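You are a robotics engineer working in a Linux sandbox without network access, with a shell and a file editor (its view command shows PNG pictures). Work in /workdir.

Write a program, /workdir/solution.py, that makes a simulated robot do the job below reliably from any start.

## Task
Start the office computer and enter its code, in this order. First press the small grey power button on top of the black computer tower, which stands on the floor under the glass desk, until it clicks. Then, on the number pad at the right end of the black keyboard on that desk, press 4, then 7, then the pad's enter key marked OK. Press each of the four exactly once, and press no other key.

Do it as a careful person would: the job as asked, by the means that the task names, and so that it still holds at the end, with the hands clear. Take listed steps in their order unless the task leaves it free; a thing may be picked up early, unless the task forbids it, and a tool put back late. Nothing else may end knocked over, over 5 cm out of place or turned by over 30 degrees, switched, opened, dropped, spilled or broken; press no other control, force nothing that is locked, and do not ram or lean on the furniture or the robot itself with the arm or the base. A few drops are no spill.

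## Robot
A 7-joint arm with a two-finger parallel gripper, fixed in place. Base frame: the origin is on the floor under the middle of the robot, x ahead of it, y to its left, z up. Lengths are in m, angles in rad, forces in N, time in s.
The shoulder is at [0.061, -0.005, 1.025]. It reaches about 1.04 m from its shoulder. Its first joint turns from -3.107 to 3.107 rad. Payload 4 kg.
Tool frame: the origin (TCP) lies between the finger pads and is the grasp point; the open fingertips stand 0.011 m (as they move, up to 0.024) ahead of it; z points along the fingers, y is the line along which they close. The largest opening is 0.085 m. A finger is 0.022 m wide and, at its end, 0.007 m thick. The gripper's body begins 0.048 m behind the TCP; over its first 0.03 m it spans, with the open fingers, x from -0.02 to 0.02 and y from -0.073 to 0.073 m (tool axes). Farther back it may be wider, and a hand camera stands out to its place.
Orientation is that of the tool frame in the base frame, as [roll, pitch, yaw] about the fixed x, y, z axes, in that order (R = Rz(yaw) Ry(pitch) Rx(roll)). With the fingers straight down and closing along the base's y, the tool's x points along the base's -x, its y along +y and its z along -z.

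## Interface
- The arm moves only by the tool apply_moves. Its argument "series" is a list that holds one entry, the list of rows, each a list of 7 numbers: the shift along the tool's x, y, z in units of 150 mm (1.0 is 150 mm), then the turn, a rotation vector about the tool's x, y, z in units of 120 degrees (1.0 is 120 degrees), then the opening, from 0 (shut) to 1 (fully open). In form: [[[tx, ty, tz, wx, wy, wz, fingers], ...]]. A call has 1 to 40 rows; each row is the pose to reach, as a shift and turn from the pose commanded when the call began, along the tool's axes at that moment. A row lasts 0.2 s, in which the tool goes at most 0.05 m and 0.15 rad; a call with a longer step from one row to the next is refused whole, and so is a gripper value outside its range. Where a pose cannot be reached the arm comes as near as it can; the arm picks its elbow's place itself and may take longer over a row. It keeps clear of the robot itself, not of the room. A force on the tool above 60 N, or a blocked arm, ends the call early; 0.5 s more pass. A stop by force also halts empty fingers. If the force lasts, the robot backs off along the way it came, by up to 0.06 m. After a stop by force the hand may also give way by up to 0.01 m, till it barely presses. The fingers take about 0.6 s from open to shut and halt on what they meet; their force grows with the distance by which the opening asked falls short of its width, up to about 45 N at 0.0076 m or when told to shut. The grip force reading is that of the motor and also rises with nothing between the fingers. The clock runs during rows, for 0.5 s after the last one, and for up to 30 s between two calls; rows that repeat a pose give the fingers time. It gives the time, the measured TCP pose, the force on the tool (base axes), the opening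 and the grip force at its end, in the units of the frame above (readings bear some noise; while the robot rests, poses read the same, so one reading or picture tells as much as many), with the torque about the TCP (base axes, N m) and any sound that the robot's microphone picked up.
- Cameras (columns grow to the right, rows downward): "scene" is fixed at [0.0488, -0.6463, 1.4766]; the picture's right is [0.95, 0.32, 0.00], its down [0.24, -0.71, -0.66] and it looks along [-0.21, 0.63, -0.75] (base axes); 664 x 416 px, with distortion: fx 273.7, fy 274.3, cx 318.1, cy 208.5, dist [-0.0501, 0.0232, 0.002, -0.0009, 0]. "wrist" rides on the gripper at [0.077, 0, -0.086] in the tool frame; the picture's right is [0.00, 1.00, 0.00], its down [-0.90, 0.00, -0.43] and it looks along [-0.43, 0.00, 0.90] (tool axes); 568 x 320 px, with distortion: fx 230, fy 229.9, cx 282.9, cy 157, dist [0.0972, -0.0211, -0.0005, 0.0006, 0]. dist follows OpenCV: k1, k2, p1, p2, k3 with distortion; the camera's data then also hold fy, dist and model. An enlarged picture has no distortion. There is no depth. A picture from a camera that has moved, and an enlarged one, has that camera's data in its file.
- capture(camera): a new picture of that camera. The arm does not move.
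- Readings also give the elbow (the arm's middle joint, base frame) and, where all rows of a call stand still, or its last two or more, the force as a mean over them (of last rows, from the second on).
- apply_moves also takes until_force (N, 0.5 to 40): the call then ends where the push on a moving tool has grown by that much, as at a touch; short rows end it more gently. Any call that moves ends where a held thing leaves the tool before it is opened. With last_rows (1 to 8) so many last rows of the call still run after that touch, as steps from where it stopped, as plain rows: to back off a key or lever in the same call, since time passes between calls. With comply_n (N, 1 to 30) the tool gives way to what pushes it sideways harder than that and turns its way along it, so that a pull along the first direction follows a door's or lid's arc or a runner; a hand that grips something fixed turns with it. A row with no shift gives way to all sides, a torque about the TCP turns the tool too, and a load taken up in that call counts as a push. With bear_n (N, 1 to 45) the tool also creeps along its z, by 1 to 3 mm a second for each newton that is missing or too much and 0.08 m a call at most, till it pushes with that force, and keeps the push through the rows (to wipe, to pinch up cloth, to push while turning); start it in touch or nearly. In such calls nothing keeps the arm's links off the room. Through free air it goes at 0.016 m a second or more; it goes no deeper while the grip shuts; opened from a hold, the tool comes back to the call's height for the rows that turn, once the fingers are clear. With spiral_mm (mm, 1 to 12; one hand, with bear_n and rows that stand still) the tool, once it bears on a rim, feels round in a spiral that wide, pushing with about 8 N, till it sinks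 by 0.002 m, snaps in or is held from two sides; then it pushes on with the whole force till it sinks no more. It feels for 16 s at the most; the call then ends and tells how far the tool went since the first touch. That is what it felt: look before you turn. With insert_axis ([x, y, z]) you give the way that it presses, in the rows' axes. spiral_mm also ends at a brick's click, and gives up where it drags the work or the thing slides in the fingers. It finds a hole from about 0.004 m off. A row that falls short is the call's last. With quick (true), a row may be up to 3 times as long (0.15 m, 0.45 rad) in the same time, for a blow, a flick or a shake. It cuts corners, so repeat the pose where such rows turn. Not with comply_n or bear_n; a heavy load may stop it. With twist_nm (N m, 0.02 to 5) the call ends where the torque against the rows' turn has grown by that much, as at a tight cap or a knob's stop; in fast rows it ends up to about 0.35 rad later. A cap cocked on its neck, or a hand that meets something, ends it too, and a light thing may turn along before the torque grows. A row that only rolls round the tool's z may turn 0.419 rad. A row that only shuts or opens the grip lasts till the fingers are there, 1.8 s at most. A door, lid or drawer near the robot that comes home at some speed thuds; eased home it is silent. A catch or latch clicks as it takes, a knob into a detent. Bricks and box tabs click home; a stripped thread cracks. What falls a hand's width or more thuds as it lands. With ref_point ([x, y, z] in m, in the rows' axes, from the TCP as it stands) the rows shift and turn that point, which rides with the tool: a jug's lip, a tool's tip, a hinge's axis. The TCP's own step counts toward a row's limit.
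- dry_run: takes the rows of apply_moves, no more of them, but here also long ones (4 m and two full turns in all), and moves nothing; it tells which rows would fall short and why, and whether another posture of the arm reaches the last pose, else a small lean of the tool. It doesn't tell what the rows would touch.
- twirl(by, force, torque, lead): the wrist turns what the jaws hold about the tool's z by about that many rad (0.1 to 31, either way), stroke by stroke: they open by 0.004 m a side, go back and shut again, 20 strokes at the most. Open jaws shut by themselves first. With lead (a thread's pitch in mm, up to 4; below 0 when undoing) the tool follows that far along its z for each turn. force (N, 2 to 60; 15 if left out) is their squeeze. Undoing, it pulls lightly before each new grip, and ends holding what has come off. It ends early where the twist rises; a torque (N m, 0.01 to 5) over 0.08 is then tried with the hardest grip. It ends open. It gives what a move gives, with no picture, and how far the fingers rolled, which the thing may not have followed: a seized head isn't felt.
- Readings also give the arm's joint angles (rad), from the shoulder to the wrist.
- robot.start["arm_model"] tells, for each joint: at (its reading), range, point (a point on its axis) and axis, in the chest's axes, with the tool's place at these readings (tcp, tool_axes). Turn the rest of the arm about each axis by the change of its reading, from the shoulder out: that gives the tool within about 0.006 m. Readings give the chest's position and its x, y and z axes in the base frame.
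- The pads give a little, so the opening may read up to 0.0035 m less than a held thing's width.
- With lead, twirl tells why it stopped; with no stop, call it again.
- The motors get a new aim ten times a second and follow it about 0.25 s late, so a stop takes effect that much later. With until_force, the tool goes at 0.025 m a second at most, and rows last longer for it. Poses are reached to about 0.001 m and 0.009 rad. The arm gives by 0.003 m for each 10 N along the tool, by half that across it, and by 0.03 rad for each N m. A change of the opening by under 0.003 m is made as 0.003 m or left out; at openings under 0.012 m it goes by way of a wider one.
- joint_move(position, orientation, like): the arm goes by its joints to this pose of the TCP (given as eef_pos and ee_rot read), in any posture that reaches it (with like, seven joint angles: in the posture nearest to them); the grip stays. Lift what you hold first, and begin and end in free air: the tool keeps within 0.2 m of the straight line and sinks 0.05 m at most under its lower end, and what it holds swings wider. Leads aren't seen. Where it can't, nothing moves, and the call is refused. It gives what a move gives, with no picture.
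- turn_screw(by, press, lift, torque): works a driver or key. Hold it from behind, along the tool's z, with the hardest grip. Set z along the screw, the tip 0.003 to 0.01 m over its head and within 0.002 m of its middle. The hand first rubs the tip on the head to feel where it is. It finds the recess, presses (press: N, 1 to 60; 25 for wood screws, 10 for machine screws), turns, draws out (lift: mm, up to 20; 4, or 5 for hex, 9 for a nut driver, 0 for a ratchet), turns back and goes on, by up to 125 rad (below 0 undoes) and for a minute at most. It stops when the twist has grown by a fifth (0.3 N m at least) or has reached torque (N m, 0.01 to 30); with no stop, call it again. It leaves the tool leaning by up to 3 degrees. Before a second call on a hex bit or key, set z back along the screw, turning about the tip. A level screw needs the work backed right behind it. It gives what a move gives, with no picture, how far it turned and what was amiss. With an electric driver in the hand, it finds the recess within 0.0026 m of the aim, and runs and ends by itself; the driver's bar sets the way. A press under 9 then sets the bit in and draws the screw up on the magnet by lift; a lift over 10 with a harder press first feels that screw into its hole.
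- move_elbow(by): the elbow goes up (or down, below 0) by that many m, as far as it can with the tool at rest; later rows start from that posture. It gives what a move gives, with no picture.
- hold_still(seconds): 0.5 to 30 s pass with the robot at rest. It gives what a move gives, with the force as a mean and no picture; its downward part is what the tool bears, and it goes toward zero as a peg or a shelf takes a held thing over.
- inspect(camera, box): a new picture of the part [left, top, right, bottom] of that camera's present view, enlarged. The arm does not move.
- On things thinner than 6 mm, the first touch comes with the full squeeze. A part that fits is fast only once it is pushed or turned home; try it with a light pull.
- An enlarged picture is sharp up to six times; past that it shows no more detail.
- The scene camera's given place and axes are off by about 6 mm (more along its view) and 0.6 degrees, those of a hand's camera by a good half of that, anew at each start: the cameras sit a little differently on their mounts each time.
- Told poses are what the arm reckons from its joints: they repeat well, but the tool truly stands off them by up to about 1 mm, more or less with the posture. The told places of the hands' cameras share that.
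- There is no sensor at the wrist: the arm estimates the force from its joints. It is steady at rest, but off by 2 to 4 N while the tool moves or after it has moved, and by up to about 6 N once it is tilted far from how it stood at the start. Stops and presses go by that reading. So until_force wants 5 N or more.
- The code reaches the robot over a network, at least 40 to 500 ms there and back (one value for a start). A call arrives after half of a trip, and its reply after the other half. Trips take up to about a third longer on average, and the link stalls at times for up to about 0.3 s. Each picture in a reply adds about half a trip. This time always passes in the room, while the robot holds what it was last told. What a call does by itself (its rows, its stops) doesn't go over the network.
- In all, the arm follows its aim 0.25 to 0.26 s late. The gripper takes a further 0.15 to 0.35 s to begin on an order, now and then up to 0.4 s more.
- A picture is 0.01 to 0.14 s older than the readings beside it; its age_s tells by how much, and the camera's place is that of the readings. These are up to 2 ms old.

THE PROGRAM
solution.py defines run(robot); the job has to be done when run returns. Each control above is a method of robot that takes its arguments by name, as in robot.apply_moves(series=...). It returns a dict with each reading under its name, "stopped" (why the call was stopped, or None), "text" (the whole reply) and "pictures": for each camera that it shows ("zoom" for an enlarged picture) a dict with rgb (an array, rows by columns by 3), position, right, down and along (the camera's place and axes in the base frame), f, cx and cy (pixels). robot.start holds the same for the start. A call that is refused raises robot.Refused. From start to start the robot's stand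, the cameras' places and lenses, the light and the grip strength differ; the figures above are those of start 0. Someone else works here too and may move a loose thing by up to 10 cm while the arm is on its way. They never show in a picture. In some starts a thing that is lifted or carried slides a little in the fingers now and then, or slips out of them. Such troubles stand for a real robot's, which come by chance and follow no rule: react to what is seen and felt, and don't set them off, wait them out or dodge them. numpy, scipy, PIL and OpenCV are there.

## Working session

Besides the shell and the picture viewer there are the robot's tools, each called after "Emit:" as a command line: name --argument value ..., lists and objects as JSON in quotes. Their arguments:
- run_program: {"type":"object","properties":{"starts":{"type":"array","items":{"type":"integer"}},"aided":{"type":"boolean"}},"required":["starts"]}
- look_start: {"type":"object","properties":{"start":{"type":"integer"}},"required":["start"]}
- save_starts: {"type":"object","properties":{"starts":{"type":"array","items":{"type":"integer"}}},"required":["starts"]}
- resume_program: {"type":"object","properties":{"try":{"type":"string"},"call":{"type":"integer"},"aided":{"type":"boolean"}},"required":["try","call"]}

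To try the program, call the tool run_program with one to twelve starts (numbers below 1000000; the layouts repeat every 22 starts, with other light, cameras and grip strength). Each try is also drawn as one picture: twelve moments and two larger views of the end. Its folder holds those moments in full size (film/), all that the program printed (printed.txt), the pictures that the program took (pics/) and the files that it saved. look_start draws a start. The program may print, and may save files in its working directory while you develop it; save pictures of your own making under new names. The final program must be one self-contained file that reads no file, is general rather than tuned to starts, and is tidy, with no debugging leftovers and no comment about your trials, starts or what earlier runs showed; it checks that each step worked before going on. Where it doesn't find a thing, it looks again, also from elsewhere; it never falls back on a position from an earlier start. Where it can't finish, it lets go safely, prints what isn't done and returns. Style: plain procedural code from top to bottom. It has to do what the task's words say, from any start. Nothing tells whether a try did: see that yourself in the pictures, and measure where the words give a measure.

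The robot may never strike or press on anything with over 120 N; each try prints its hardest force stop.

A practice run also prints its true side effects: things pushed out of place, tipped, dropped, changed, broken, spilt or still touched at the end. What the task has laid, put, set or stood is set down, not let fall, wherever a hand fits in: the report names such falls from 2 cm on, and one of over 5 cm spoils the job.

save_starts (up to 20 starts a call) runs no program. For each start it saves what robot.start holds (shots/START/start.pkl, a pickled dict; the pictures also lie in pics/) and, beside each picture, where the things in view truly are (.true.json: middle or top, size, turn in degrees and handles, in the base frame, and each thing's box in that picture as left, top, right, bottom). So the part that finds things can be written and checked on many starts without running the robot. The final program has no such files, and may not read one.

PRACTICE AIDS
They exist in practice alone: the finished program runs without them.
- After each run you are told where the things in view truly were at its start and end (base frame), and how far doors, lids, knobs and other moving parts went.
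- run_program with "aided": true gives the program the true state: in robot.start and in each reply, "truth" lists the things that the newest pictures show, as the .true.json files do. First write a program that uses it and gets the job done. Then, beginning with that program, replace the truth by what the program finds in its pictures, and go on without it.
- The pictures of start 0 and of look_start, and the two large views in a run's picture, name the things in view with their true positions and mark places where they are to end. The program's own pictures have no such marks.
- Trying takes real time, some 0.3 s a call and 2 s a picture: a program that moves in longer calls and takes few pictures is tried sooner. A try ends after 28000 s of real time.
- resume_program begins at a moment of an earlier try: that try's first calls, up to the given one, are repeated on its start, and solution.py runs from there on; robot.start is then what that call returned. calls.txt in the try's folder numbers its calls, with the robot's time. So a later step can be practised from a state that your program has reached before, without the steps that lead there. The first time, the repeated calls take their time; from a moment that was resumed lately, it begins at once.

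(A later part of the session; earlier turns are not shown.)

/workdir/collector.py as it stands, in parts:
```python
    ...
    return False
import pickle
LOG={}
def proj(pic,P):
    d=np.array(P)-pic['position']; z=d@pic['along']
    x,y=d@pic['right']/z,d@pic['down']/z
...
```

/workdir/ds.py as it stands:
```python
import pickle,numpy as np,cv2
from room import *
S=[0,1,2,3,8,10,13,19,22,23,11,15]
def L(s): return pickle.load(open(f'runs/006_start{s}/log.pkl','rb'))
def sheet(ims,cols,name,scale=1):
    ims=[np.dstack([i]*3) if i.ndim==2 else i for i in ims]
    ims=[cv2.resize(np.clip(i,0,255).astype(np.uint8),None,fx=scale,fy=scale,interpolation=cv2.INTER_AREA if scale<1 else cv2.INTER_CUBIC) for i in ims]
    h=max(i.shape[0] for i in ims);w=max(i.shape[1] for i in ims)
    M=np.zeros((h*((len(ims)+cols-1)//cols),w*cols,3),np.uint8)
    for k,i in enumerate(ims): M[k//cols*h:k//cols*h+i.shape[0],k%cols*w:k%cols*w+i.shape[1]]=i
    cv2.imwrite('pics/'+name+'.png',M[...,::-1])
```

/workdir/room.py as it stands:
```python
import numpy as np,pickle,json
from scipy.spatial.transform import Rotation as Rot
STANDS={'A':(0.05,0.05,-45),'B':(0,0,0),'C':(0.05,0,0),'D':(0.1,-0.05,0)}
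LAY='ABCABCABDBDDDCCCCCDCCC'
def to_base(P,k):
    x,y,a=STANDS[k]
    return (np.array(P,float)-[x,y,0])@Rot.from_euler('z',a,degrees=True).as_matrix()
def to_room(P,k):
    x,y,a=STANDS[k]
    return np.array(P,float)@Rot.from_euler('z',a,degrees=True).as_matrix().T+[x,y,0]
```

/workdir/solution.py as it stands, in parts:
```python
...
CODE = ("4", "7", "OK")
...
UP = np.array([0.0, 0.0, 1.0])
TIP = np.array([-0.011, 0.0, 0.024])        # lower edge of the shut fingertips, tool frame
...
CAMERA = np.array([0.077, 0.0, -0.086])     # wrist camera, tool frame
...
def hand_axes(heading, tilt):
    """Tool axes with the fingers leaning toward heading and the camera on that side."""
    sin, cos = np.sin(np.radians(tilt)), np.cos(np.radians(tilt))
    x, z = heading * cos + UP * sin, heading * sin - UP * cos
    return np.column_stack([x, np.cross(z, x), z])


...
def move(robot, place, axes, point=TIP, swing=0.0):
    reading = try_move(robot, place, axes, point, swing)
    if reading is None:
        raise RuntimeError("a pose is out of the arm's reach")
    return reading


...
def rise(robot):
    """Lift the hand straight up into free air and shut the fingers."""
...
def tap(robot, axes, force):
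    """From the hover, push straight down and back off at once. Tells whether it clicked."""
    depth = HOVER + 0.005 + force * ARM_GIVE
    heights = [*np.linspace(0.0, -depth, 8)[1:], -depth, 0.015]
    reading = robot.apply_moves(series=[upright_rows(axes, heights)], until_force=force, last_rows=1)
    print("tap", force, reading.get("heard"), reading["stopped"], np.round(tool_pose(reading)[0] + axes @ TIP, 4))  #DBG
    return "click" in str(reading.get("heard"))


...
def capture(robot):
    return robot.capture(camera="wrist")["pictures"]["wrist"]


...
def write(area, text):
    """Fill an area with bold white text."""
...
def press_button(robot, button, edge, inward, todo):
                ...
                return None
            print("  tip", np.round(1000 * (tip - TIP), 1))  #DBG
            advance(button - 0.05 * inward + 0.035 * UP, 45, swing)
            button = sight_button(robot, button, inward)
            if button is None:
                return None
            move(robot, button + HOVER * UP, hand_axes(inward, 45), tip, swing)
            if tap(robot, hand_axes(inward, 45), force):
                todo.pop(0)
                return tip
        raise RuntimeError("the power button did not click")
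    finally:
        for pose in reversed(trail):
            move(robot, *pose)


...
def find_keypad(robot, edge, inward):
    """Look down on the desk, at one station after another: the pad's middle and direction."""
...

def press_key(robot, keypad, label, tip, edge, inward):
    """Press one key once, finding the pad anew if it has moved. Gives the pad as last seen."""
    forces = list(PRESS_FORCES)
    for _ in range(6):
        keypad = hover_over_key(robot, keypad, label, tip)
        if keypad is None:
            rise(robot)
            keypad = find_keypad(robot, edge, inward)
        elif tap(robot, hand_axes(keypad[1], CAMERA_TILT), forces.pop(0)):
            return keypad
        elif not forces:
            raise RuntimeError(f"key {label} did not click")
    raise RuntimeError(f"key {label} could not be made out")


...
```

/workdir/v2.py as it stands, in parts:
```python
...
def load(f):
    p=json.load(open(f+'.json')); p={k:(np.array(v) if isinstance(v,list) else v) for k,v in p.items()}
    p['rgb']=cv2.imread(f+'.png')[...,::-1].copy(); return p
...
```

View /workdir/runs/007_start24/film.png

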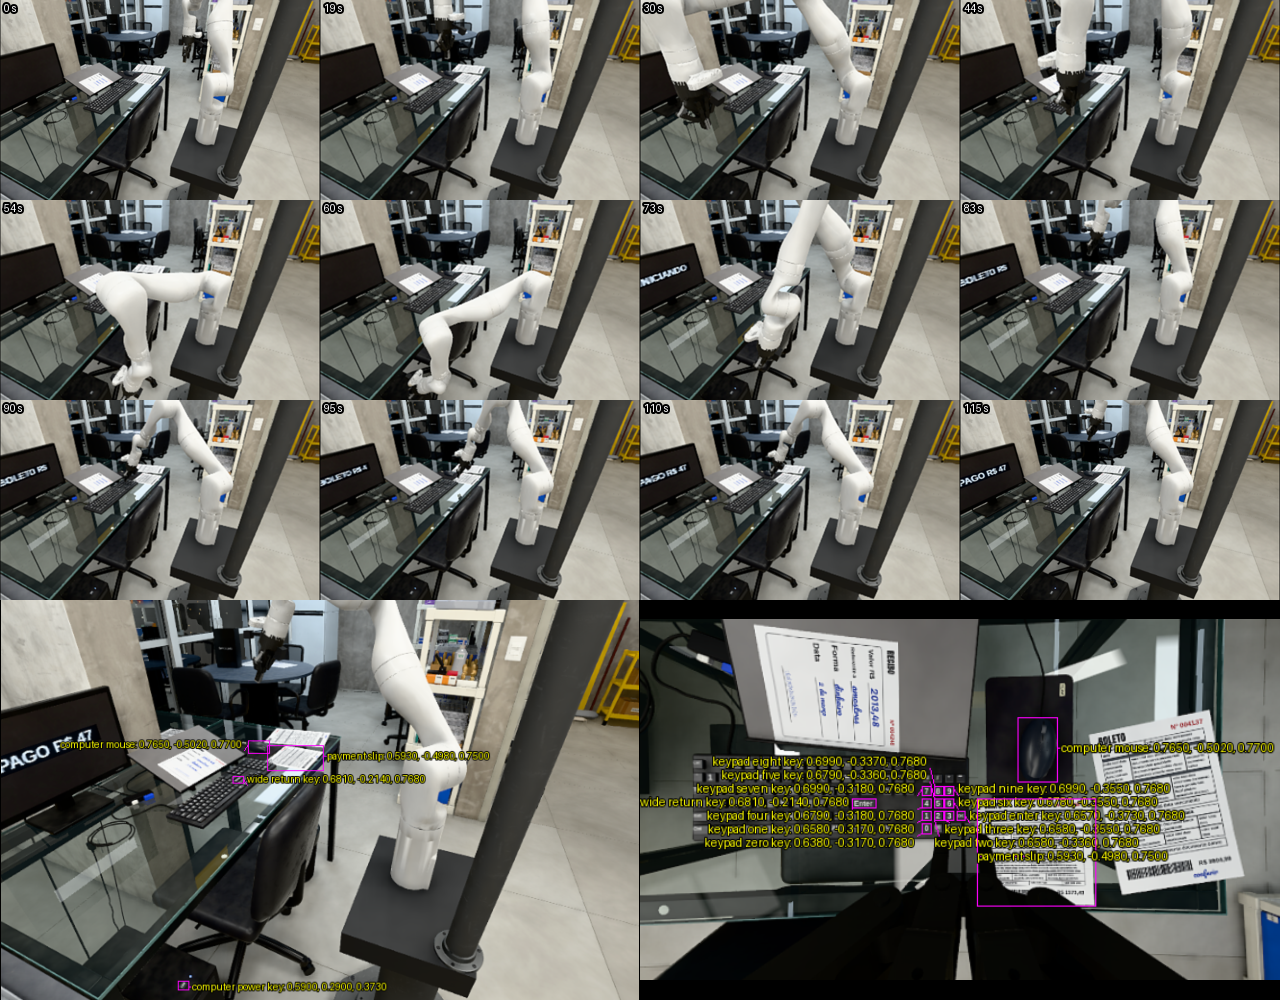

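```bash
cd /workdir; ls runs/007_start24 runs/007_start24/film; cut -c1-200 runs/007_start24/calls.txt
```

```text
runs/007_start24:
calls.txt
film
film.png
pics
printed.txt
solution.py

runs/007_start24/film:
00_0s.png
01_19s.png
02_30s.png
03_44s.png
04_54s.png
05_60s.png
06_73s.png
07_83s.png
08_90s.png
09_95s.png
10_110s.png
11_115s.png
1 1.1 s hold_still
2 3.7 s apply_moves
3 19.1 s joint_move
4 19.3 s capture
5 22.6 s joint_move
6 22.8 s capture
7 24.8 s joint_move
8 25.0 s capture
9 26.0 s joint_move
10 26.2 s capture
11 26.4 s inspect
12 30.3 s joint_move
13 30.4 s capture
14 32.5 s joint_move
15 32.6 s capture
16 43.9 s joint_move
17 48.1 s joint_move
18 53.6 s joint_move
19 55.3 s joint_move
20 55.5 s capture
21 55.7 s inspect
22 56.1 s capture
23 56.3 s inspect
24 58.2 s joint_move
25 58.3 s capture
26 58.6 s inspect
27 60.3 s joint_move
28 63.3 s apply_moves
29 64.6 s joint_move
30 66.2 s joint_move
31 67.9 s joint_move
32 73.4 s joint_move
33 77.5 s joint_move
34 83.3 s joint_move
35 83.4 s capture
36 83.7 s inspect
37 85.8 s joint_move
38 87.5 s joint_move
39 87.7 s capture
40 87.9 s inspect
41 89.7 s joint_move
42 89.8 s capture
43 93.5 s apply_moves
44 95.1 s joint_move
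45 95.2 s capture
46 95.5 s inspect
47 97.7 s joint_move
48 97.8 s capture
49 101.4 s apply_moves
50 103.5 s joint_move
51 103.6 s capture
52 103.8 s inspect
53 105.9 s joint_move
54 106.0 s capture
55 109.7 s apply_moves
56 110.8 s hold_still
57 114.5 s apply_moves
```

```bash
cd /workdir; cp solution.py main.py; python - <<'E'
from ds import *
ims=[pickle.load(open(f'shots/{s}/start.pkl','rb'))['pictures']['scene']['rgb'] for s in range(22)]
sheet(ims,5,'a',0.5)
E
```

```text
(no output)
```

View /workdir/pics/a.png

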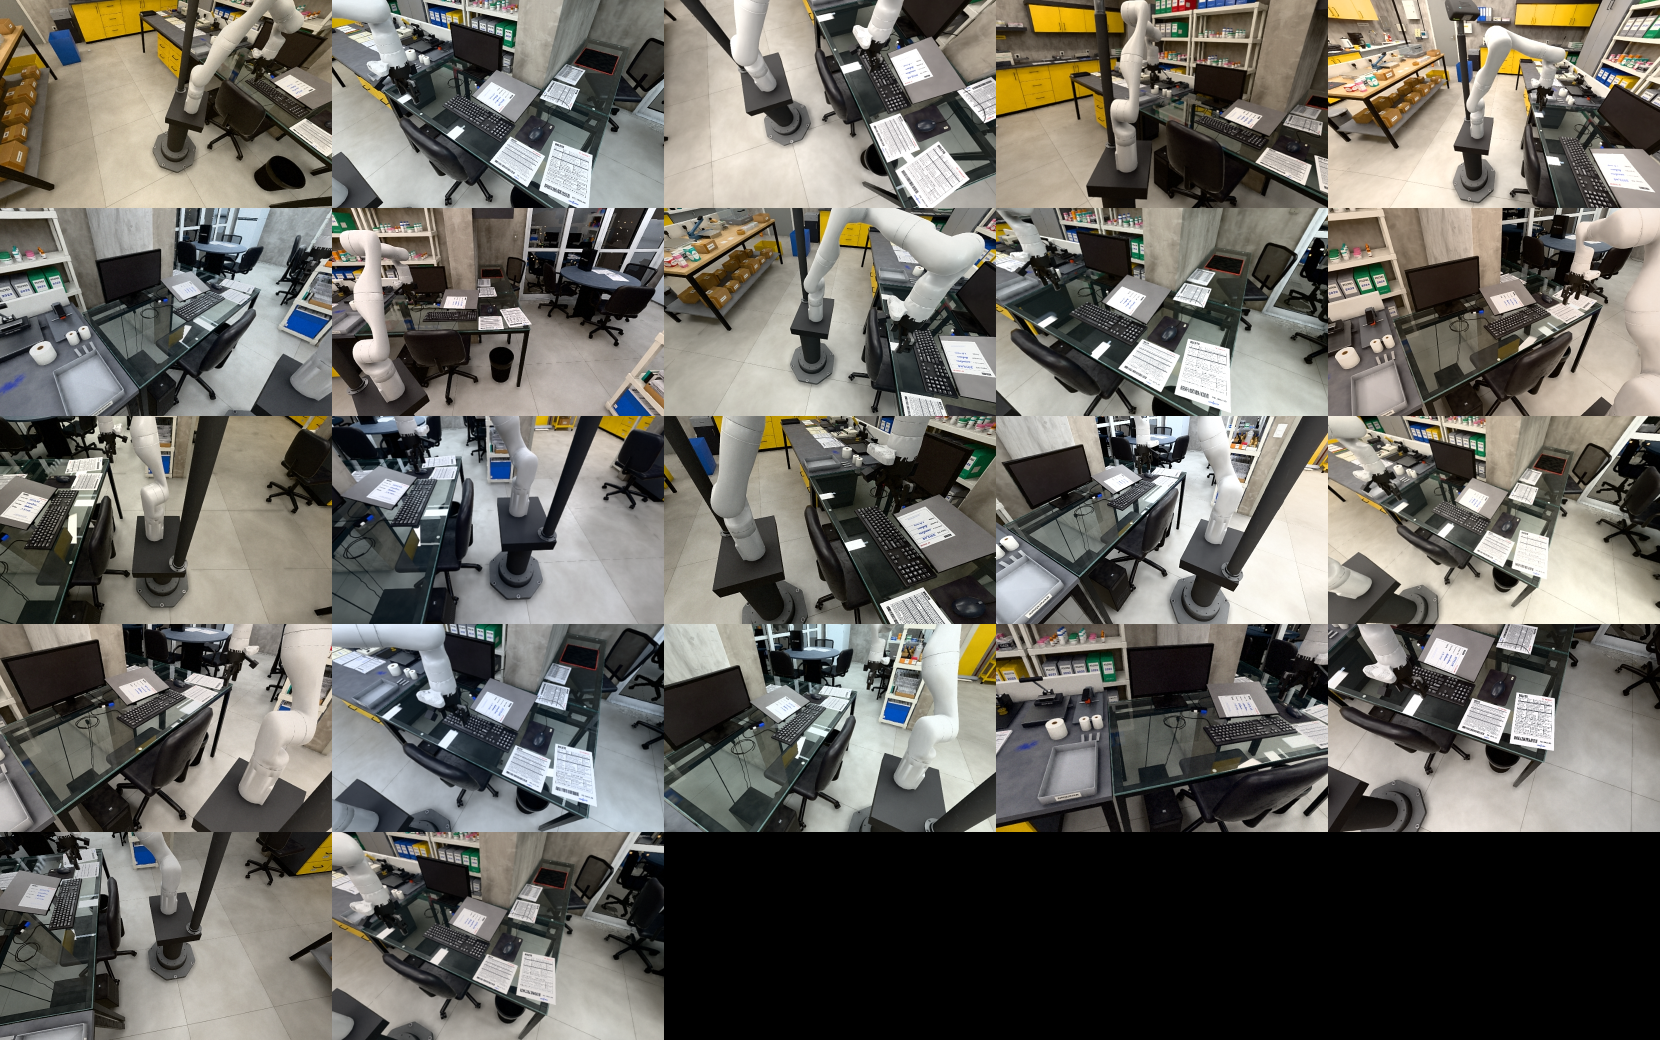

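```bash
cd /workdir; python - <<'E'
s=''.join(l for l in open('main.py') if '#DBG' not in l)
s=s.replace('''                todo.pop(0)
                return tip''','''                todo.pop(0)
                for k in range(13):
                    r=robot.hold_still(seconds=1.5); LOG['boot'].append((r['clock']-LOG['tap'],robot.capture(camera='scene')['pictures']['scene']['rgb']))
                    if r.get('heard'): print('heard',r['heard'],r['clock']-LOG['tap'])
                return tip''')
s=s.replace('''    return "click" in str(reading.get("heard"))''','''    LOG['tap']=reading['clock']
    return "click" in str(reading.get("heard"))''')
s=s.replace('''    keypad = find_keypad(robot, edge, inward)
    try:
        for label in CODE:
''','''    def screen(tag):
        for i,(u,z,t) in enumerate([(0.08,0.4,75)]):
            move(robot,edge+u*inward+z*UP,hand_axes(inward,t),CAMERA); LOG[tag]=capture(robot)
    screen('ready')
    LOG['edge']=edge;LOG['inward']=inward
    try:
        for label in CODE:
            keypad = find_keypad(robot, edge, inward)
''').replace('''label, tip, edge, inward)
            todo.pop(0)
''','''label, tip, edge, inward)
            todo.pop(0); rise(robot); screen(label)
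        pickle.dump(LOG,open('log.pkl','wb'))
''')
s+="\nimport pickle\nLOG={'boot':[]}\n"
open('solution.py','w').write(s)
E
```

```text
(no output)
```

Emit:
run_program --starts '[1,3,13,8]' --aided true

```text
start 1: the program ran to its end; ended at 226 s after 105 calls; force stops 0; side effects: none; picture: runs/008_start1/film.png
truly, at the start (base frame, m): computer power key middle [0.64, 0.29, 0.373], slid to -0.0 (shut 0.0, open 0.002); keypad four key middle [0.729, -0.318, 0.768], slid to -0.0 (shut 0.0, open 0.002); keypad seven key middle [0.749, -0.318, 0.768], slid to -0.0 (shut 0.0, open 0.002); keypad enter key middle [0.707, -0.374, 0.768], slid to -0.0 (shut 0.0, open 0.002); wide return key middle [0.731, -0.215, 0.768], slid to -0.0 (shut 0.0, open 0.002); keyboard middle [0.741, -0.168, 0.76], turned -91.0 degrees; number row seven key middle [0.774, -0.096, 0.768], slid to -0.0 (shut 0.0, open 0.002); number row eight key middle [0.773, -0.115, 0.768], slid to -0.0 (shut 0.0, open 0.002); keypad zero key middle [0.688, -0.317, 0.768], slid to -0.0 (shut 0.0, open 0.002); number row six key middle [0.774, -0.077, 0.768], slid to -0.0 (shut 0.0, open 0.002); number row nine key middle [0.773, -0.134, 0.768], slid to -0.0 (shut 0.0, open 0.002); number row five key middle [0.774, -0.059, 0.768], slid to -0.0 (shut 0.0, open 0.002); number row zero key middle [0.773, -0.152, 0.768], slid to -0.0 (shut 0.0, open 0.002); number row four key middle [0.775, -0.04, 0.768], slid to -0.0 (shut 0.0, open 0.002); number row three key middle [0.775, -0.021, 0.768], slid to -0.0 (shut 0.0, open 0.002); number row two key middle [0.775, -0.003, 0.768], slid to -0.0 (shut 0.0, open 0.002)
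truly, at the end (base frame, m): computer power key middle [0.64, 0.29, 0.373], slid to -0.0 (shut 0.0, open 0.002); keypad four key middle [0.729, -0.318, 0.768], slid to -0.0 (shut 0.0, open 0.002); keypad seven key middle [0.749, -0.318, 0.768], slid to -0.0 (shut 0.0, open 0.002); keypad enter key middle [0.707, -0.374, 0.768], slid to -0.0 (shut 0.0, open 0.002); number row two key middle [0.775, -0.003, 0.768], slid to -0.0 (shut 0.0, open 0.002); number row one key middle [0.776, 0.016, 0.768], slid to -0.0 (shut 0.0, open 0.002); number row three key middle [0.775, -0.021, 0.768], slid to -0.0 (shut 0.0, open 0.002); number row four key middle [0.775, -0.04, 0.768], slid to -0.0 (shut 0.0, open 0.002); number row five key middle [0.774, -0.059, 0.768], slid to -0.0 (shut 0.0, open 0.002); number row six key middle [0.774, -0.077, 0.768], slid to -0.0 (shut 0.0, open 0.002); number row seven key middle [0.774, -0.096, 0.768], slid to -0.0 (shut 0.0, open 0.002); number row eight key middle [0.773, -0.115, 0.768], slid to -0.0 (shut 0.0, open 0.002); number row nine key middle [0.773, -0.134, 0.768], slid to -0.0 (shut 0.0, open 0.002); number row zero key middle [0.773, -0.152, 0.768], slid to -0.0 (shut 0.0, open 0.002); keyboard middle [0.741, -0.168, 0.76], turned -91.0 degrees; wide return key middle [0.731, -0.215, 0.768], slid to -0.0 (shut 0.0, open 0.002)
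truly, parts that move: computer power key slides from 0 (shut) to 2 (open) mm: -0 at the start, -0 to -0 on the way, -0 at the end; keypad four key slides from 0 (shut) to 2 (open) mm: -0 at the start, -0 to -0 on the way, -0 at the end; keypad seven key slides from 0 (shut) to 2 (open) mm: -0 at the start, -0 to -0 on the way, -0 at the end; keypad enter key slides from 0 (shut) to 2 (open) mm: -0 at the start, -0 to -0 on the way, -0 at the end; wide return key slides from 0 (shut) to 2 (open) mm: -0 at the start, -0 to -0 on the way, -0 at the end; number row seven key slides from 0 (shut) to 2 (open) mm: -0 at the start, -0 to -0 on the way, -0 at the end; number row eight key slides from 0 (shut) to 2 (open) mm: -0 at the start, -0 to -0 on the way, -0 at the end; keypad zero key slides from 0 (shut) to 2 (open) mm: -0 at the start, -0 to -0 on the way, -0 at the end
Pressed the power button, 4, 7 and OK; each clicked.

start 3: the program ran to its end; ended at 207 s after 105 calls; force stops 0; side effects: none; picture: runs/008_start3/film.png
truly, at the start (base frame, m): computer power key middle [0.248, 0.587, 0.373], slid to -0.0 (shut 0.0, open 0.002); keypad four key middle [0.74, 0.22, 0.768], slid to -0.0 (shut 0.0, open 0.002); keypad seven key middle [0.755, 0.234, 0.768], slid to -0.0 (shut 0.0, open 0.002); keypad enter key middle [0.764, 0.166, 0.768], slid to -0.0 (shut 0.0, open 0.002)
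truly, at the end (base frame, m): keypad four key middle [0.74, 0.22, 0.768], slid to -0.0 (shut 0.0, open 0.002); keypad seven key middle [0.755, 0.234, 0.768], slid to -0.0 (shut 0.0, open 0.002); keypad enter key middle [0.764, 0.166, 0.768], slid to -0.0 (shut 0.0, open 0.002); keyboard middle [0.643, 0.334, 0.76], turned -46.0 degrees; keyboard cord middle [0.614, 0.618, 0.753]; wide return key middle [0.668, 0.294, 0.768], slid to -0.0 (shut 0.0, open 0.002); receipt form middle [0.764, 0.426, 0.808], its own corners [[0.76, 0.544, 0.833], [0.65, 0.455, 0.783], [0.769, 0.307, 0.783], [0.879, 0.396, 0.833]], 97% lying open; charging lead middle [0.52, 0.687, 0.753]; usb hub middle [0.684, 0.616, 0.759], turned -65.0 degrees
truly, parts that move: computer power key slides from 0 (shut) to 2 (open) mm: -0 at the start, -0 to -0 on the way, -0 at the end; keypad four key slides from 0 (shut) to 2 (open) mm: -0 at the start, -0 to -0 on the way, -0 at the end; keypad seven key slides from 0 (shut) to 2 (open) mm: -0 at the start, -0 to -0 on the way, -0 at the end; keypad enter key slides from 0 (shut) to 2 (open) mm: -0 at the start, -0 to 1.4 on the way, -0 at the end; number row one key slides from 0 (shut) to 2 (open) mm: -0 at the start, -0 to -0 on the way, -0 at the end; number row two key slides from 0 (shut) to 2 (open) mm: -0 at the start, -0 to -0 on the way, -0 at the end; number row three key slides from 0 (shut) to 2 (open) mm: -0 at the start, -0 to -0 on the way, -0 at the end; number row four key slides from 0 (shut) to 2 (open) mm: -0 at the start, -0 to -0 on the way, -0 at the end
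Pressed the power button, 4, 7 and OK; each clicked.

start 13: the program ran to its end; ended at 192 s after 105 calls; force stops 0; side effects: none; picture: runs/008_start13/film.png
truly, at the start (base frame, m): computer power key middle [0.59, 0.29, 0.373], slid to -0.0 (shut 0.0, open 0.002); keypad four key middle [0.679, -0.318, 0.768], slid to -0.0 (shut 0.0, open 0.002); keypad seven key middle [0.699, -0.318, 0.768], slid to -0.0 (shut 0.0, open 0.002); keypad enter key middle [0.657, -0.374, 0.768], slid to -0.0 (shut 0.0, open 0.002); keyboard middle [0.691, -0.168, 0.76], turned -91.0 degrees; number row seven key middle [0.724, -0.096, 0.768], slid to -0.0 (shut 0.0, open 0.002); number row six key middle [0.724, -0.077, 0.768], slid to -0.0 (shut 0.0, open 0.002); number row eight key middle [0.723, -0.115, 0.768], slid to -0.0 (shut 0.0, open 0.002); wide return key middle [0.681, -0.215, 0.768], slid to -0.0 (shut 0.0, open 0.002); number row five key middle [0.724, -0.059, 0.768], slid to -0.0 (shut 0.0, open 0.002); number row nine key middle [0.723, -0.133, 0.768], slid to -0.0 (shut 0.0, open 0.002); number row four key middle [0.725, -0.04, 0.768], slid to -0.0 (shut 0.0, open 0.002); number row zero key middle [0.723, -0.152, 0.768], slid to -0.0 (shut 0.0, open 0.002); number row three key middle [0.725, -0.021, 0.768], slid to -0.0 (shut 0.0, open 0.002); number row two key middle [0.725, -0.003, 0.768], slid to -0.0 (shut 0.0, open 0.002); number row one key middle [0.726, 0.016, 0.768], slid to -0.0 (shut 0.0, open 0.002)
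truly, at the end (base frame, m): computer power key middle [0.59, 0.29, 0.373], slid to -0.0 (shut 0.0, open 0.002); keypad four key middle [0.679, -0.318, 0.768], slid to -0.0 (shut 0.0, open 0.002); keypad seven key middle [0.699, -0.318, 0.768], slid to -0.0 (shut 0.0, open 0.002); keypad enter key middle [0.657, -0.374, 0.768], slid to -0.0 (shut 0.0, open 0.002); number row two key middle [0.725, -0.003, 0.768], slid to -0.0 (shut 0.0, open 0.002); keyboard middle [0.691, -0.168, 0.76], turned -91.0 degrees; wide return key middle [0.681, -0.215, 0.768], slid to -0.0 (shut 0.0, open 0.002); receipt form middle [0.841, -0.19, 0.808], its own corners [[0.922, -0.103, 0.833], [0.781, -0.088, 0.783], [0.761, -0.277, 0.783], [0.902, -0.292, 0.833]], 97% lying open; keyboard cord middle [0.871, 0.052, 0.753]; charging lead middle [0.853, 0.168, 0.753]; usb hub middle [0.919, 0.002, 0.759], turned -110.0 degrees; laptop stand middle [0.882, -0.228, 0.808], turned -96.0 degrees
truly, parts that move: computer power key slides from 0 (shut) to 2 (open) mm: -0 at the start, -0 to -0 on the way, -0 at the end; keypad four key slides from 0 (shut) to 2 (open) mm: -0 at the start, -0 to 1.6 on the way, -0 at the end; keypad seven key slides from 0 (shut) to 2 (open) mm: -0 at the start, -0 to -0 on the way, -0 at the end; keypad enter key slides from 0 (shut) to 2 (open) mm: -0 at the start, -0 to -0 on the way, -0 at the end; number row seven key slides from 0 (shut) to 2 (open) mm: -0 at the start, -0 to -0 on the way, -0 at the end; number row six key slides from 0 (shut) to 2 (open) mm: -0 at the start, -0 to -0 on the way, -0 at the end; number row eight key slides from 0 (shut) to 2 (open) mm: -0 at the start, -0 to -0 on the way, -0 at the end; wide return key slides from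 0 (shut) to 2 (open) mm: -0 at the start, -0 to -0 on the way, -0 at the end
Pressed the power button, 4, 7 and OK; each clicked.

start 8: the program ran to its end; ended at 203 s after 105 calls; force stops 0; side effects: none; picture: runs/008_start8/film.png
truly, at the start (base frame, m): computer power key middle [0.54, 0.34, 0.373], slid to -0.0 (shut 0.0, open 0.002); keypad four key middle [0.629, -0.268, 0.768], slid to -0.0 (shut 0.0, open 0.002); keypad seven key middle [0.649, -0.268, 0.768], slid to -0.0 (shut 0.0, open 0.002); keypad enter key middle [0.607, -0.324, 0.768], slid to -0.0 (shut 0.0, open 0.002); number row one key middle [0.676, 0.066, 0.768], slid to -0.0 (shut 0.0, open 0.002); number row two key middle [0.675, 0.047, 0.768], slid to -0.0 (shut 0.0, open 0.002); number row three key middle [0.675, 0.029, 0.768], slid to -0.0 (shut 0.0, open 0.002); number row four key middle [0.675, 0.01, 0.768], slid to -0.0 (shut 0.0, open 0.002); number row five key middle [0.674, -0.009, 0.768], slid to -0.0 (shut 0.0, open 0.002); number row six key middle [0.674, -0.027, 0.768], slid to -0.0 (shut 0.0, open 0.002); number row seven key middle [0.674, -0.046, 0.768], slid to -0.0 (shut 0.0, open 0.002); number row eight key middle [0.673, -0.065, 0.768], slid to -0.0 (shut 0.0, open 0.002); number row nine key middle [0.673, -0.083, 0.768], slid to -0.0 (shut 0.0, open 0.002); keyboard middle [0.641, -0.118, 0.76], turned -91.0 degrees; number row zero key middle [0.673, -0.102, 0.768], slid to -0.0 (shut 0.0, open 0.002); wide return key middle [0.631, -0.165, 0.768], slid to -0.0 (shut 0.0, open 0.002)
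truly, at the end (base frame, m): computer power key middle [0.54, 0.34, 0.373], slid to -0.0 (shut 0.0, open 0.002); keypad four key middle [0.629, -0.268, 0.768], slid to -0.0 (shut 0.0, open 0.002); keypad seven key middle [0.649, -0.268, 0.768], slid to -0.0 (shut 0.0, open 0.002); keypad enter key middle [0.607, -0.324, 0.768], slid to -0.0 (shut 0.0, open 0.002); number row five key middle [0.674, -0.009, 0.768], slid to -0.0 (shut 0.0, open 0.002); number row four key middle [0.675, 0.01, 0.768], slid to -0.0 (shut 0.0, open 0.002); number row six key middle [0.674, -0.027, 0.768], slid to -0.0 (shut 0.0, open 0.002); number row three key middle [0.675, 0.029, 0.768], slid to -0.0 (shut 0.0, open 0.002); number row seven key middle [0.674, -0.046, 0.768], slid to -0.0 (shut 0.0, open 0.002); number row two key middle [0.675, 0.047, 0.768], slid to -0.0 (shut 0.0, open 0.002); number row eight key middle [0.673, -0.065, 0.768], slid to -0.0 (shut 0.0, open 0.002); number row one key middle [0.676, 0.066, 0.768], slid to -0.0 (shut 0.0, open 0.002); number row nine key middle [0.673, -0.083, 0.768], slid to -0.0 (shut 0.0, open 0.002); number row zero key middle [0.673, -0.102, 0.768], slid to -0.0 (shut 0.0, open 0.002); keyboard middle [0.641, -0.118, 0.76], turned -91.0 degrees; wide return key middle [0.631, -0.165, 0.768], slid to -0.0 (shut 0.0, open 0.002)
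truly, parts that move: computer power key slides from 0 (shut) to 2 (open) mm: -0 at the start, -0 to -0 on the way, -0 at the end; keypad four key slides from 0 (shut) to 2 (open) mm: -0 at the start, -0 to 1.3 on the way, -0 at the end; keypad seven key slides from 0 (shut) to 2 (open) mm: -0 at the start, -0 to -0 on the way, -0 at the end; keypad enter key slides from 0 (shut) to 2 (open) mm: -0 at the start, -0 to -0 on the way, -0 at the end; number row one key slides from 0 (shut) to 2 (open) mm: -0 at the start, -0 to -0 on the way, -0 at the end; number row two key slides from 0 (shut) to 2 (open) mm: -0 at the start, -0 to -0 on the way, -0 at the end; number row three key slides from 0 (shut) to 2 (open) mm: -0 at the start, -0 to -0 on the way, -0 at the end; number row four key slides from 0 (shut) to 2 (open) mm: -0 at the start, -0 to -0 on the way, -0 at the end
Pressed the power button, 4, 7 and OK; each clicked.
```

```bash
cd /workdir; cp main.py solution.py; python - <<'E'
from ds import *
ims=[];boot=[]
for s in (1,3,13,8):
    d=pickle.load(open(f'runs/008_start{s}/log.pkl','rb'))
    ims+=[d[k]['rgb'] for k in ('ready','4','7','OK')]
    last=np.abs(d['boot'][-1][1].astype(int)-pickle.load(open(f'shots/{s}/start.pkl','rb'))['pictures']['scene']['rgb']).sum(2)
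    x,y={1:(290,100),3:(450,160),13:(95,125),8:(210,100)}[s]
    for t,im in d['boot']:
        c=im[y-45:y+45,x-65:x+65].copy(); cv2.putText(c,'%.1f'%t,(2,12),0,0.45,(255,255,0),1); boot.append(c)
sheet(ims,4,'a',0.75); sheet(boot,13,'b',1)
E
```

```text
(no output)
```

View /workdir/pics/a.png

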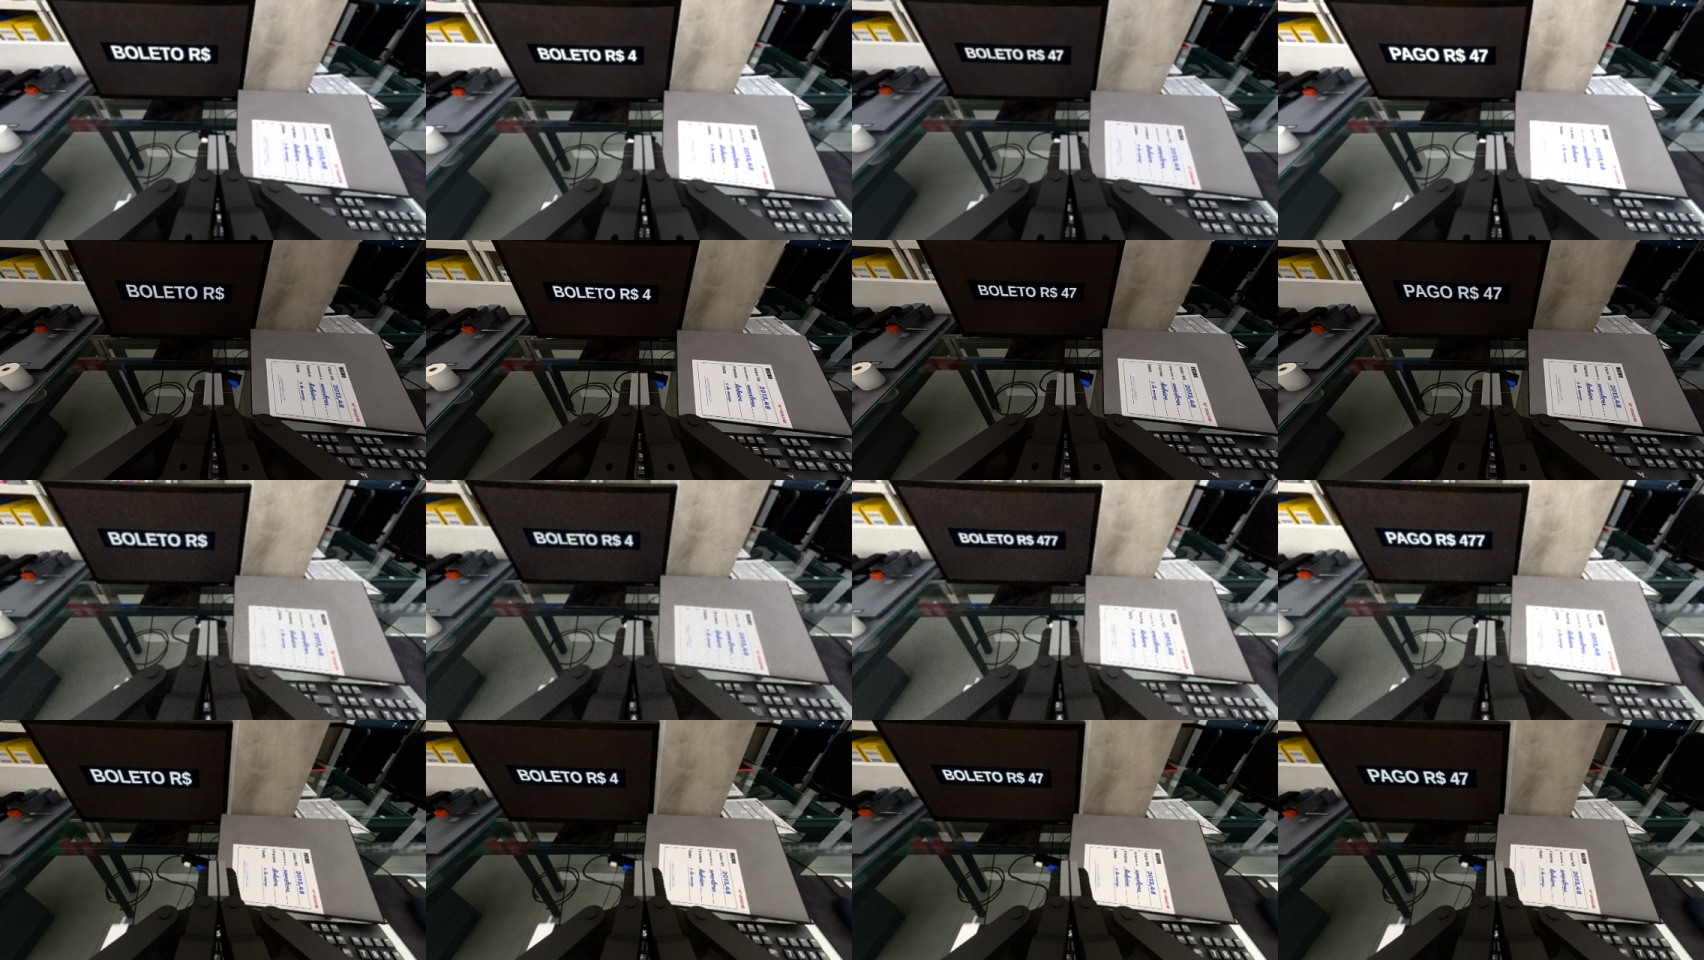

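View /workdir/pics/b.png

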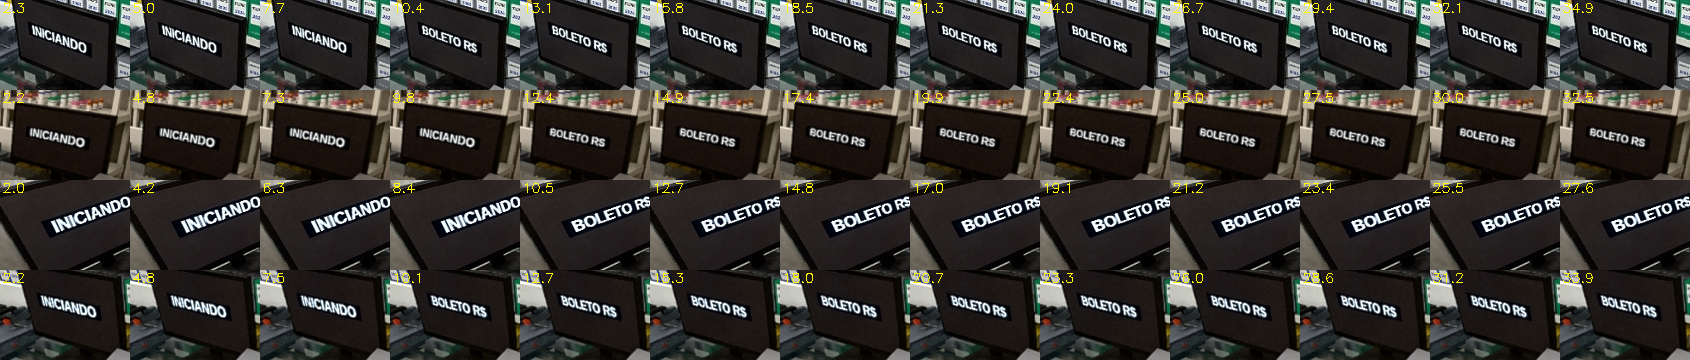

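```bash
cd /workdir; for s in 1 3 13 8; do echo start $s; awk '{if($4=="apply_moves") printf "%s:%.1f ", $1, $2-p; p=$2} END{print ""}' runs/008_start$s/calls.txt; done; sed -n 66,92p runs/008_start13/calls.txt | tr '\n' ';'; python -c "
import pickle
print(pickle.load(open('shots/13/start.pkl','rb'))['text'][:1500])"
```

```text
start 1
2:2.1 28:2.8 71:3.9 73:3.7 85:4.6 87:3.9 99:3.8 101:3.8 105:2.3 
start 3
2:2.5 28:3.1 71:3.7 73:3.7 85:3.4 87:4.5 99:2.6 101:3.9 105:2.3 
start 13
2:2.3 28:2.8 71:2.4 73:3.8 85:3.1 87:3.5 99:3.5 101:3.5 105:2.0 
start 8
2:2.8 28:3.3 71:2.6 73:4.0 85:3.8 87:3.7 99:3.8 101:3.8 105:2.4 
66 118.2 s joint_move;67 118.2 s capture;68 118.3 s inspect;69 120.1 s joint_move;70 120.1 s capture;71 122.5 s apply_moves;72 123.5 s hold_still;73 127.3 s apply_moves;74 134.3 s joint_move;75 134.3 s capture;76 140.3 s joint_move;77 140.3 s capture;78 140.4 s inspect;79 142.6 s joint_move;80 144.3 s joint_move;81 144.3 s capture;82 144.4 s inspect;83 146.2 s joint_move;84 146.3 s capture;85 149.4 s apply_moves;86 150.5 s hold_still;87 154.0 s apply_moves;88 161.1 s joint_move;89 161.2 s capture;90 167.2 s joint_move;91 167.2 s capture;92 167.3 s inspect;clock: 0.0
eef_pos: [0.5359, -0.0902, 0.9907]
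ee_rot: [3.14, 0.002, 3.14]
ft_force: [0.0, 0.0, 0.0]
moment: [0.0, 0.0, 0.0]
gripper_width: 0.0852
grasp_force: 0.0
joint angles: [0.279, 0.527, 0.761, 1.461, -0.37, 1.3, -2.63]
elbow: [0.2688, 0.0519, 1.3862]
chest position: [-0.0, -0.0, 1.0248]
chest axes: [[1.0, -0.0004, 0.0], [0.0004, 1.0, 0.0], [0.0, 0.0, 1.0]]
```

```bash
cd /workdir; cat > exp_head.py <<'E'
import numpy as np, cv2
from scipy.spatial.transform import Rotation
UP=np.array([0,0,1.]); TIP=np.array([-0.011,0,0.024]); IM=[]
def pose(r): return np.array(r['eef_pos']),Rotation.from_euler('xyz',r['ee_rot']).as_matrix()
def rows(R,hs): return [[*(R.T@UP*h/0.15).tolist(),0,0,0,0] for h in hs]
def tipz(r): p,R=pose(r); return (p+R@TIP)[2]
def screen(robot,tag):
    im=robot.inspect(camera='scene',box=[50,80,200,170])['pictures']['zoom']['rgb']; im=cv2.resize(im,(300,180))
    cv2.putText(im,tag,(3,20),0,0.6,(255,255,0),2); IM.append(im)
def sheet():
    while len(IM)%5: IM.append(IM[0]*0)
    cv2.imwrite('screens.png',np.vstack([np.hstack(IM[i:i+5]) for i in range(0,len(IM),5)])[...,::-1])
def do(robot,tag,hs,**kw):
    r0=robot.hold_still(seconds=0.5); R=pose(r0)[1]
    if abs(tipz(r0)-0.781)>0.0007: r0=robot.apply_moves(series=[rows(R,[0.781-tipz(r0)]*2)])
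    r=robot.apply_moves(series=[rows(R,hs)],**kw)
    print(tag,'from %.4f to %.4f'%(tipz(r0),tipz(r)),'%.2fs'%(r['clock']-r0['clock']),r.get('heard'),'|',r['stopped']); screen(robot,tag); return r
E
cat exp_head.py - > solution.py <<'E'
def run(robot):
    r0=robot.hold_still(seconds=0.5) if 0 else None
    import pickle
    R=Rotation.from_euler('xyz',robot.start['ee_rot']).as_matrix(); print(tipz(robot.start))
    robot.capture(camera='wrist')
    depth=0.0174
    r=robot.apply_moves(series=[rows(R,[*np.linspace(0,-depth,8)[1:],-depth,0.015])],until_force=8,last_rows=1); print(r['text']); screen(robot,'orig')
    for n in (0,1,2,3,4,6):
        do(robot,'dwell%d'%n,[-0.004,-0.008,-0.012,-0.016]+[-0.016]*n+[0,0])
    sheet()
E
```

```text
(no output)
```

Emit:
resume_program --try "008_start13" --call 83 --aided true

```text
start 13: the program ran to its end; ended at 172 s after 23 calls; force stops 0; side effects: none; picture: runs/009_start13/film.png
truly, at the start (base frame, m): computer power key middle [0.59, 0.29, 0.373], slid to -0.0 (shut 0.0, open 0.002); keypad four key middle [0.679, -0.318, 0.768], slid to -0.0 (shut 0.0, open 0.002); keypad seven key middle [0.699, -0.318, 0.768], slid to -0.0 (shut 0.0, open 0.002); keypad enter key middle [0.657, -0.374, 0.768], slid to -0.0 (shut 0.0, open 0.002); keyboard middle [0.691, -0.168, 0.76], turned -91.0 degrees; number row seven key middle [0.724, -0.096, 0.768], slid to -0.0 (shut 0.0, open 0.002); number row six key middle [0.724, -0.077, 0.768], slid to -0.0 (shut 0.0, open 0.002); number row eight key middle [0.723, -0.115, 0.768], slid to -0.0 (shut 0.0, open 0.002); wide return key middle [0.681, -0.215, 0.768], slid to -0.0 (shut 0.0, open 0.002); number row five key middle [0.724,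 -0.059, 0.768], slid to -0.0 (shut 0.0, open 0.002); number row nine key middle [0.723, -0.133, 0.768], slid to -0.0 (shut 0.0, open 0.002); number row four key middle [0.725, -0.04, 0.768], slid to -0.0 (shut 0.0, open 0.002); number row zero key middle [0.723, -0.152, 0.768], slid to -0.0 (shut 0.0, open 0.002); number row three key middle [0.725, -0.021, 0.768], slid to -0.0 (shut 0.0, open 0.002); number row two key middle [0.725, -0.003, 0.768], slid to -0.0 (shut 0.0, open 0.002); number row one key middle [0.726, 0.016, 0.768], slid to -0.0 (shut 0.0, open 0.002)
truly, at the end (base frame, m): computer power key middle [0.59, 0.29, 0.373], slid to -0.0 (shut 0.0, open 0.002); keypad eight key middle [0.699, -0.337, 0.768], slid to -0.0 (shut 0.0, open 0.002); keypad five key middle [0.678, -0.337, 0.768], slid to -0.0 (shut 0.0, open 0.002); keypad nine key middle [0.699, -0.356, 0.768], slid to -0.0 (shut 0.0, open 0.002); keypad one key middle [0.658, -0.318, 0.768], slid to -0.0 (shut 0.0, open 0.002); keypad six key middle [0.678, -0.355, 0.768], slid to -0.0 (shut 0.0, open 0.002); keypad zero key middle [0.638, -0.317, 0.768], slid to -0.0 (shut 0.0, open 0.002); wide return key middle [0.681, -0.215, 0.768], slid to -0.0 (shut 0.0, open 0.002); keyboard middle [0.691, -0.168, 0.76], turned -91.0 degrees; number row zero key middle [0.723, -0.152, 0.768], slid to -0.0 (shut 0.0, open 0.002); number row nine key middle [0.723, -0.134, 0.768], slid to -0.0 (shut 0.0, open 0.002); receipt form middle [0.841, -0.19, 0.808], its own corners [[0.922, -0.103, 0.833], [0.781, -0.088, 0.783], [0.761, -0.277, 0.783], [0.902, -0.292, 0.833]], 97% lying open; computer mouse middle [0.765, -0.502, 0.77], turned 172.0 degrees; laptop stand middle [0.882, -0.228, 0.808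], turned -96.0 degrees; mouse mat middle [0.79, -0.492, 0.751], turned 180.0 degrees; payment slip middle [0.593, -0.498, 0.75], its own corners [[0.504, -0.402, 0.75], [0.504, -0.594, 0.751], [0.682, -0.594, 0.75], [0.682, -0.402, 0.75]], 100% lying open
truly, parts that move: computer power key slides from 0 (shut) to 2 (open) mm: -0 at the start, -0 to -0 on the way, -0 at the end; keypad four key slides from 0 (shut) to 2 (open) mm: -0 at the start, -0 to 1.6 on the way, -0 at the end; keypad seven key slides from 0 (shut) to 2 (open) mm: -0 at the start, -0 to -0 on the way, -0 at the end; keypad enter key slides from 0 (shut) to 2 (open) mm: -0 at the start, -0 to -0 on the way, -0 at the end; number row seven key slides from 0 (shut) to 2 (open) mm: -0 at the start, -0 to -0 on the way, -0 at the end; number row six key slides from 0 (shut) to 2 (open) mm: -0 at the start, -0 to -0 on the way, -0 at the end; number row eight key slides from 0 (shut) to 2 (open) mm: -0 at the start, -0 to -0 on the way, -0 at the end; wide return key slides from 0 (shut) to 2 (open) mm: -0 at the start, -0 to -0 on the way, -0 at the end
0.7803015830997712
clock: 149.4
eef_pos: [0.6999, -0.3189, 0.8287]
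ee_rot: [-3.14, -0.447, -0.023]
ft_force: [0.6, 1.1, -0.3]
moment: [-0.14, 0.04, 0.11]
gripper_width: 0.0
grasp_force: 18.6
joint angles: [-0.548, 0.918, 0.024, 1.236, -0.415, 0.641, 0.827]
elbow: [0.3419, -0.179, 1.28]
joints allow a turn about the tool's z of: [4.189, -3.142]
a touch in row 8; it went on from row 9
chest position: [-0.0, -0.0, 1.0248]
chest axes: [[1.0, 0.0, 0.0], [0.0, 1.0, 0.0], [0.0, 0.0, 1.0]]
heard: click
dwell0 from 0.7808 to 0.7807 1.80s click | None
dwell1 from 0.7808 to 0.7802 2.00s click | None
dwell2 from 0.7805 to 0.7804 2.20s click | None
dwell3 from 0.7805 to 0.7805 2.40s click | None
dwell4 from 0.7805 to 0.7802 2.60s click | None
dwell6 from 0.7816 to 0.7808 2.90s click | None
```

```bash
cd /workdir; ls runs | tail -4; ls runs/009_start13; head -c 300 solution.py; wc -l main.py
```

```text
008_start13
008_start3
008_start8
009_start13
calls.txt
film
film.png
pics
printed.txt
screens.png
solution.py
import numpy as np, cv2
from scipy.spatial.transform import Rotation
UP=np.array([0,0,1.]); TIP=np.array([-0.011,0,0.024]); IM=[]
def pose(r): return np.array(r['eef_pos']),Rotation.from_euler('xyz',r['ee_rot']).as_matrix()
def rows(R,hs): return [[*(R.T@UP*h/0.15).tolist(),0,0,0,0] for h in hs]
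def526 main.py
```

View /workdir/runs/009_start13/screens.png

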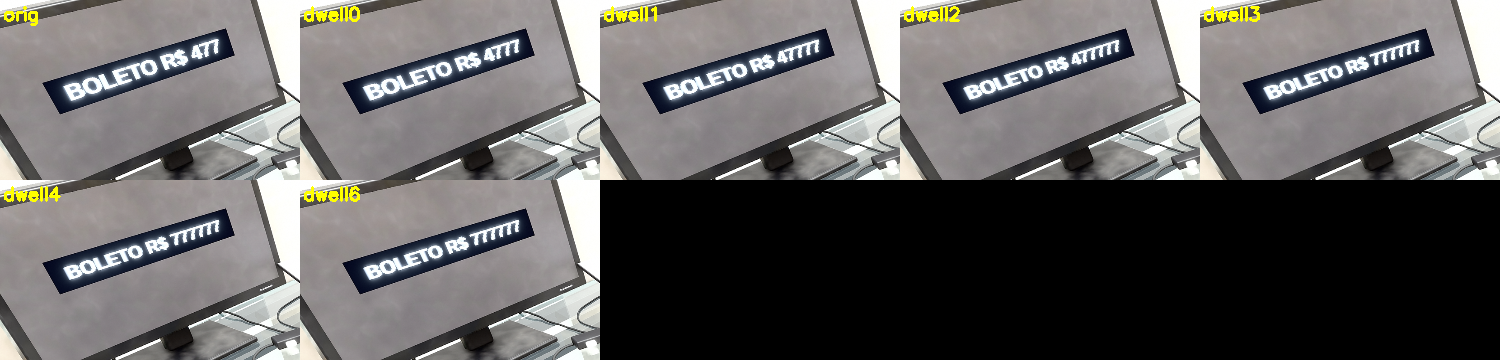

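```bash
cd /workdir; cat exp_head.py - > solution.py <<'E'
def run(robot):
    R=pose(robot.start)[1]; n=[0]
    def nxt():
        n[0]+=1; s=0.0205*(-1)**n[0]
        robot.apply_moves(series=[[[*(R.T@[s,0,0]/0.15).tolist(),0,0,0,0]]*2])
    for k in (2,3,4,5,6,10):
        do(robot,'%s dwell%d'%('74'[n[0]%2],k),[-0.004,-0.008,-0.012,-0.016]+[-0.016]*k+[0,0]); nxt()
    for d in (0.012,0.013,0.014,0.015,0.019,0.023):
        do(robot,'%s d%.0f'%('74'[n[0]%2],d*1000),[-0.004,-0.008,-d,0,0]); nxt()
    for d in (0.012,0.013,0.014):
        do(robot,'%s d%.0f+1'%('74'[n[0]%2],d*1000),[-0.004,-0.008,-d,-d,0,0]); nxt()
    sheet()
E
```

```text
(no output)
```

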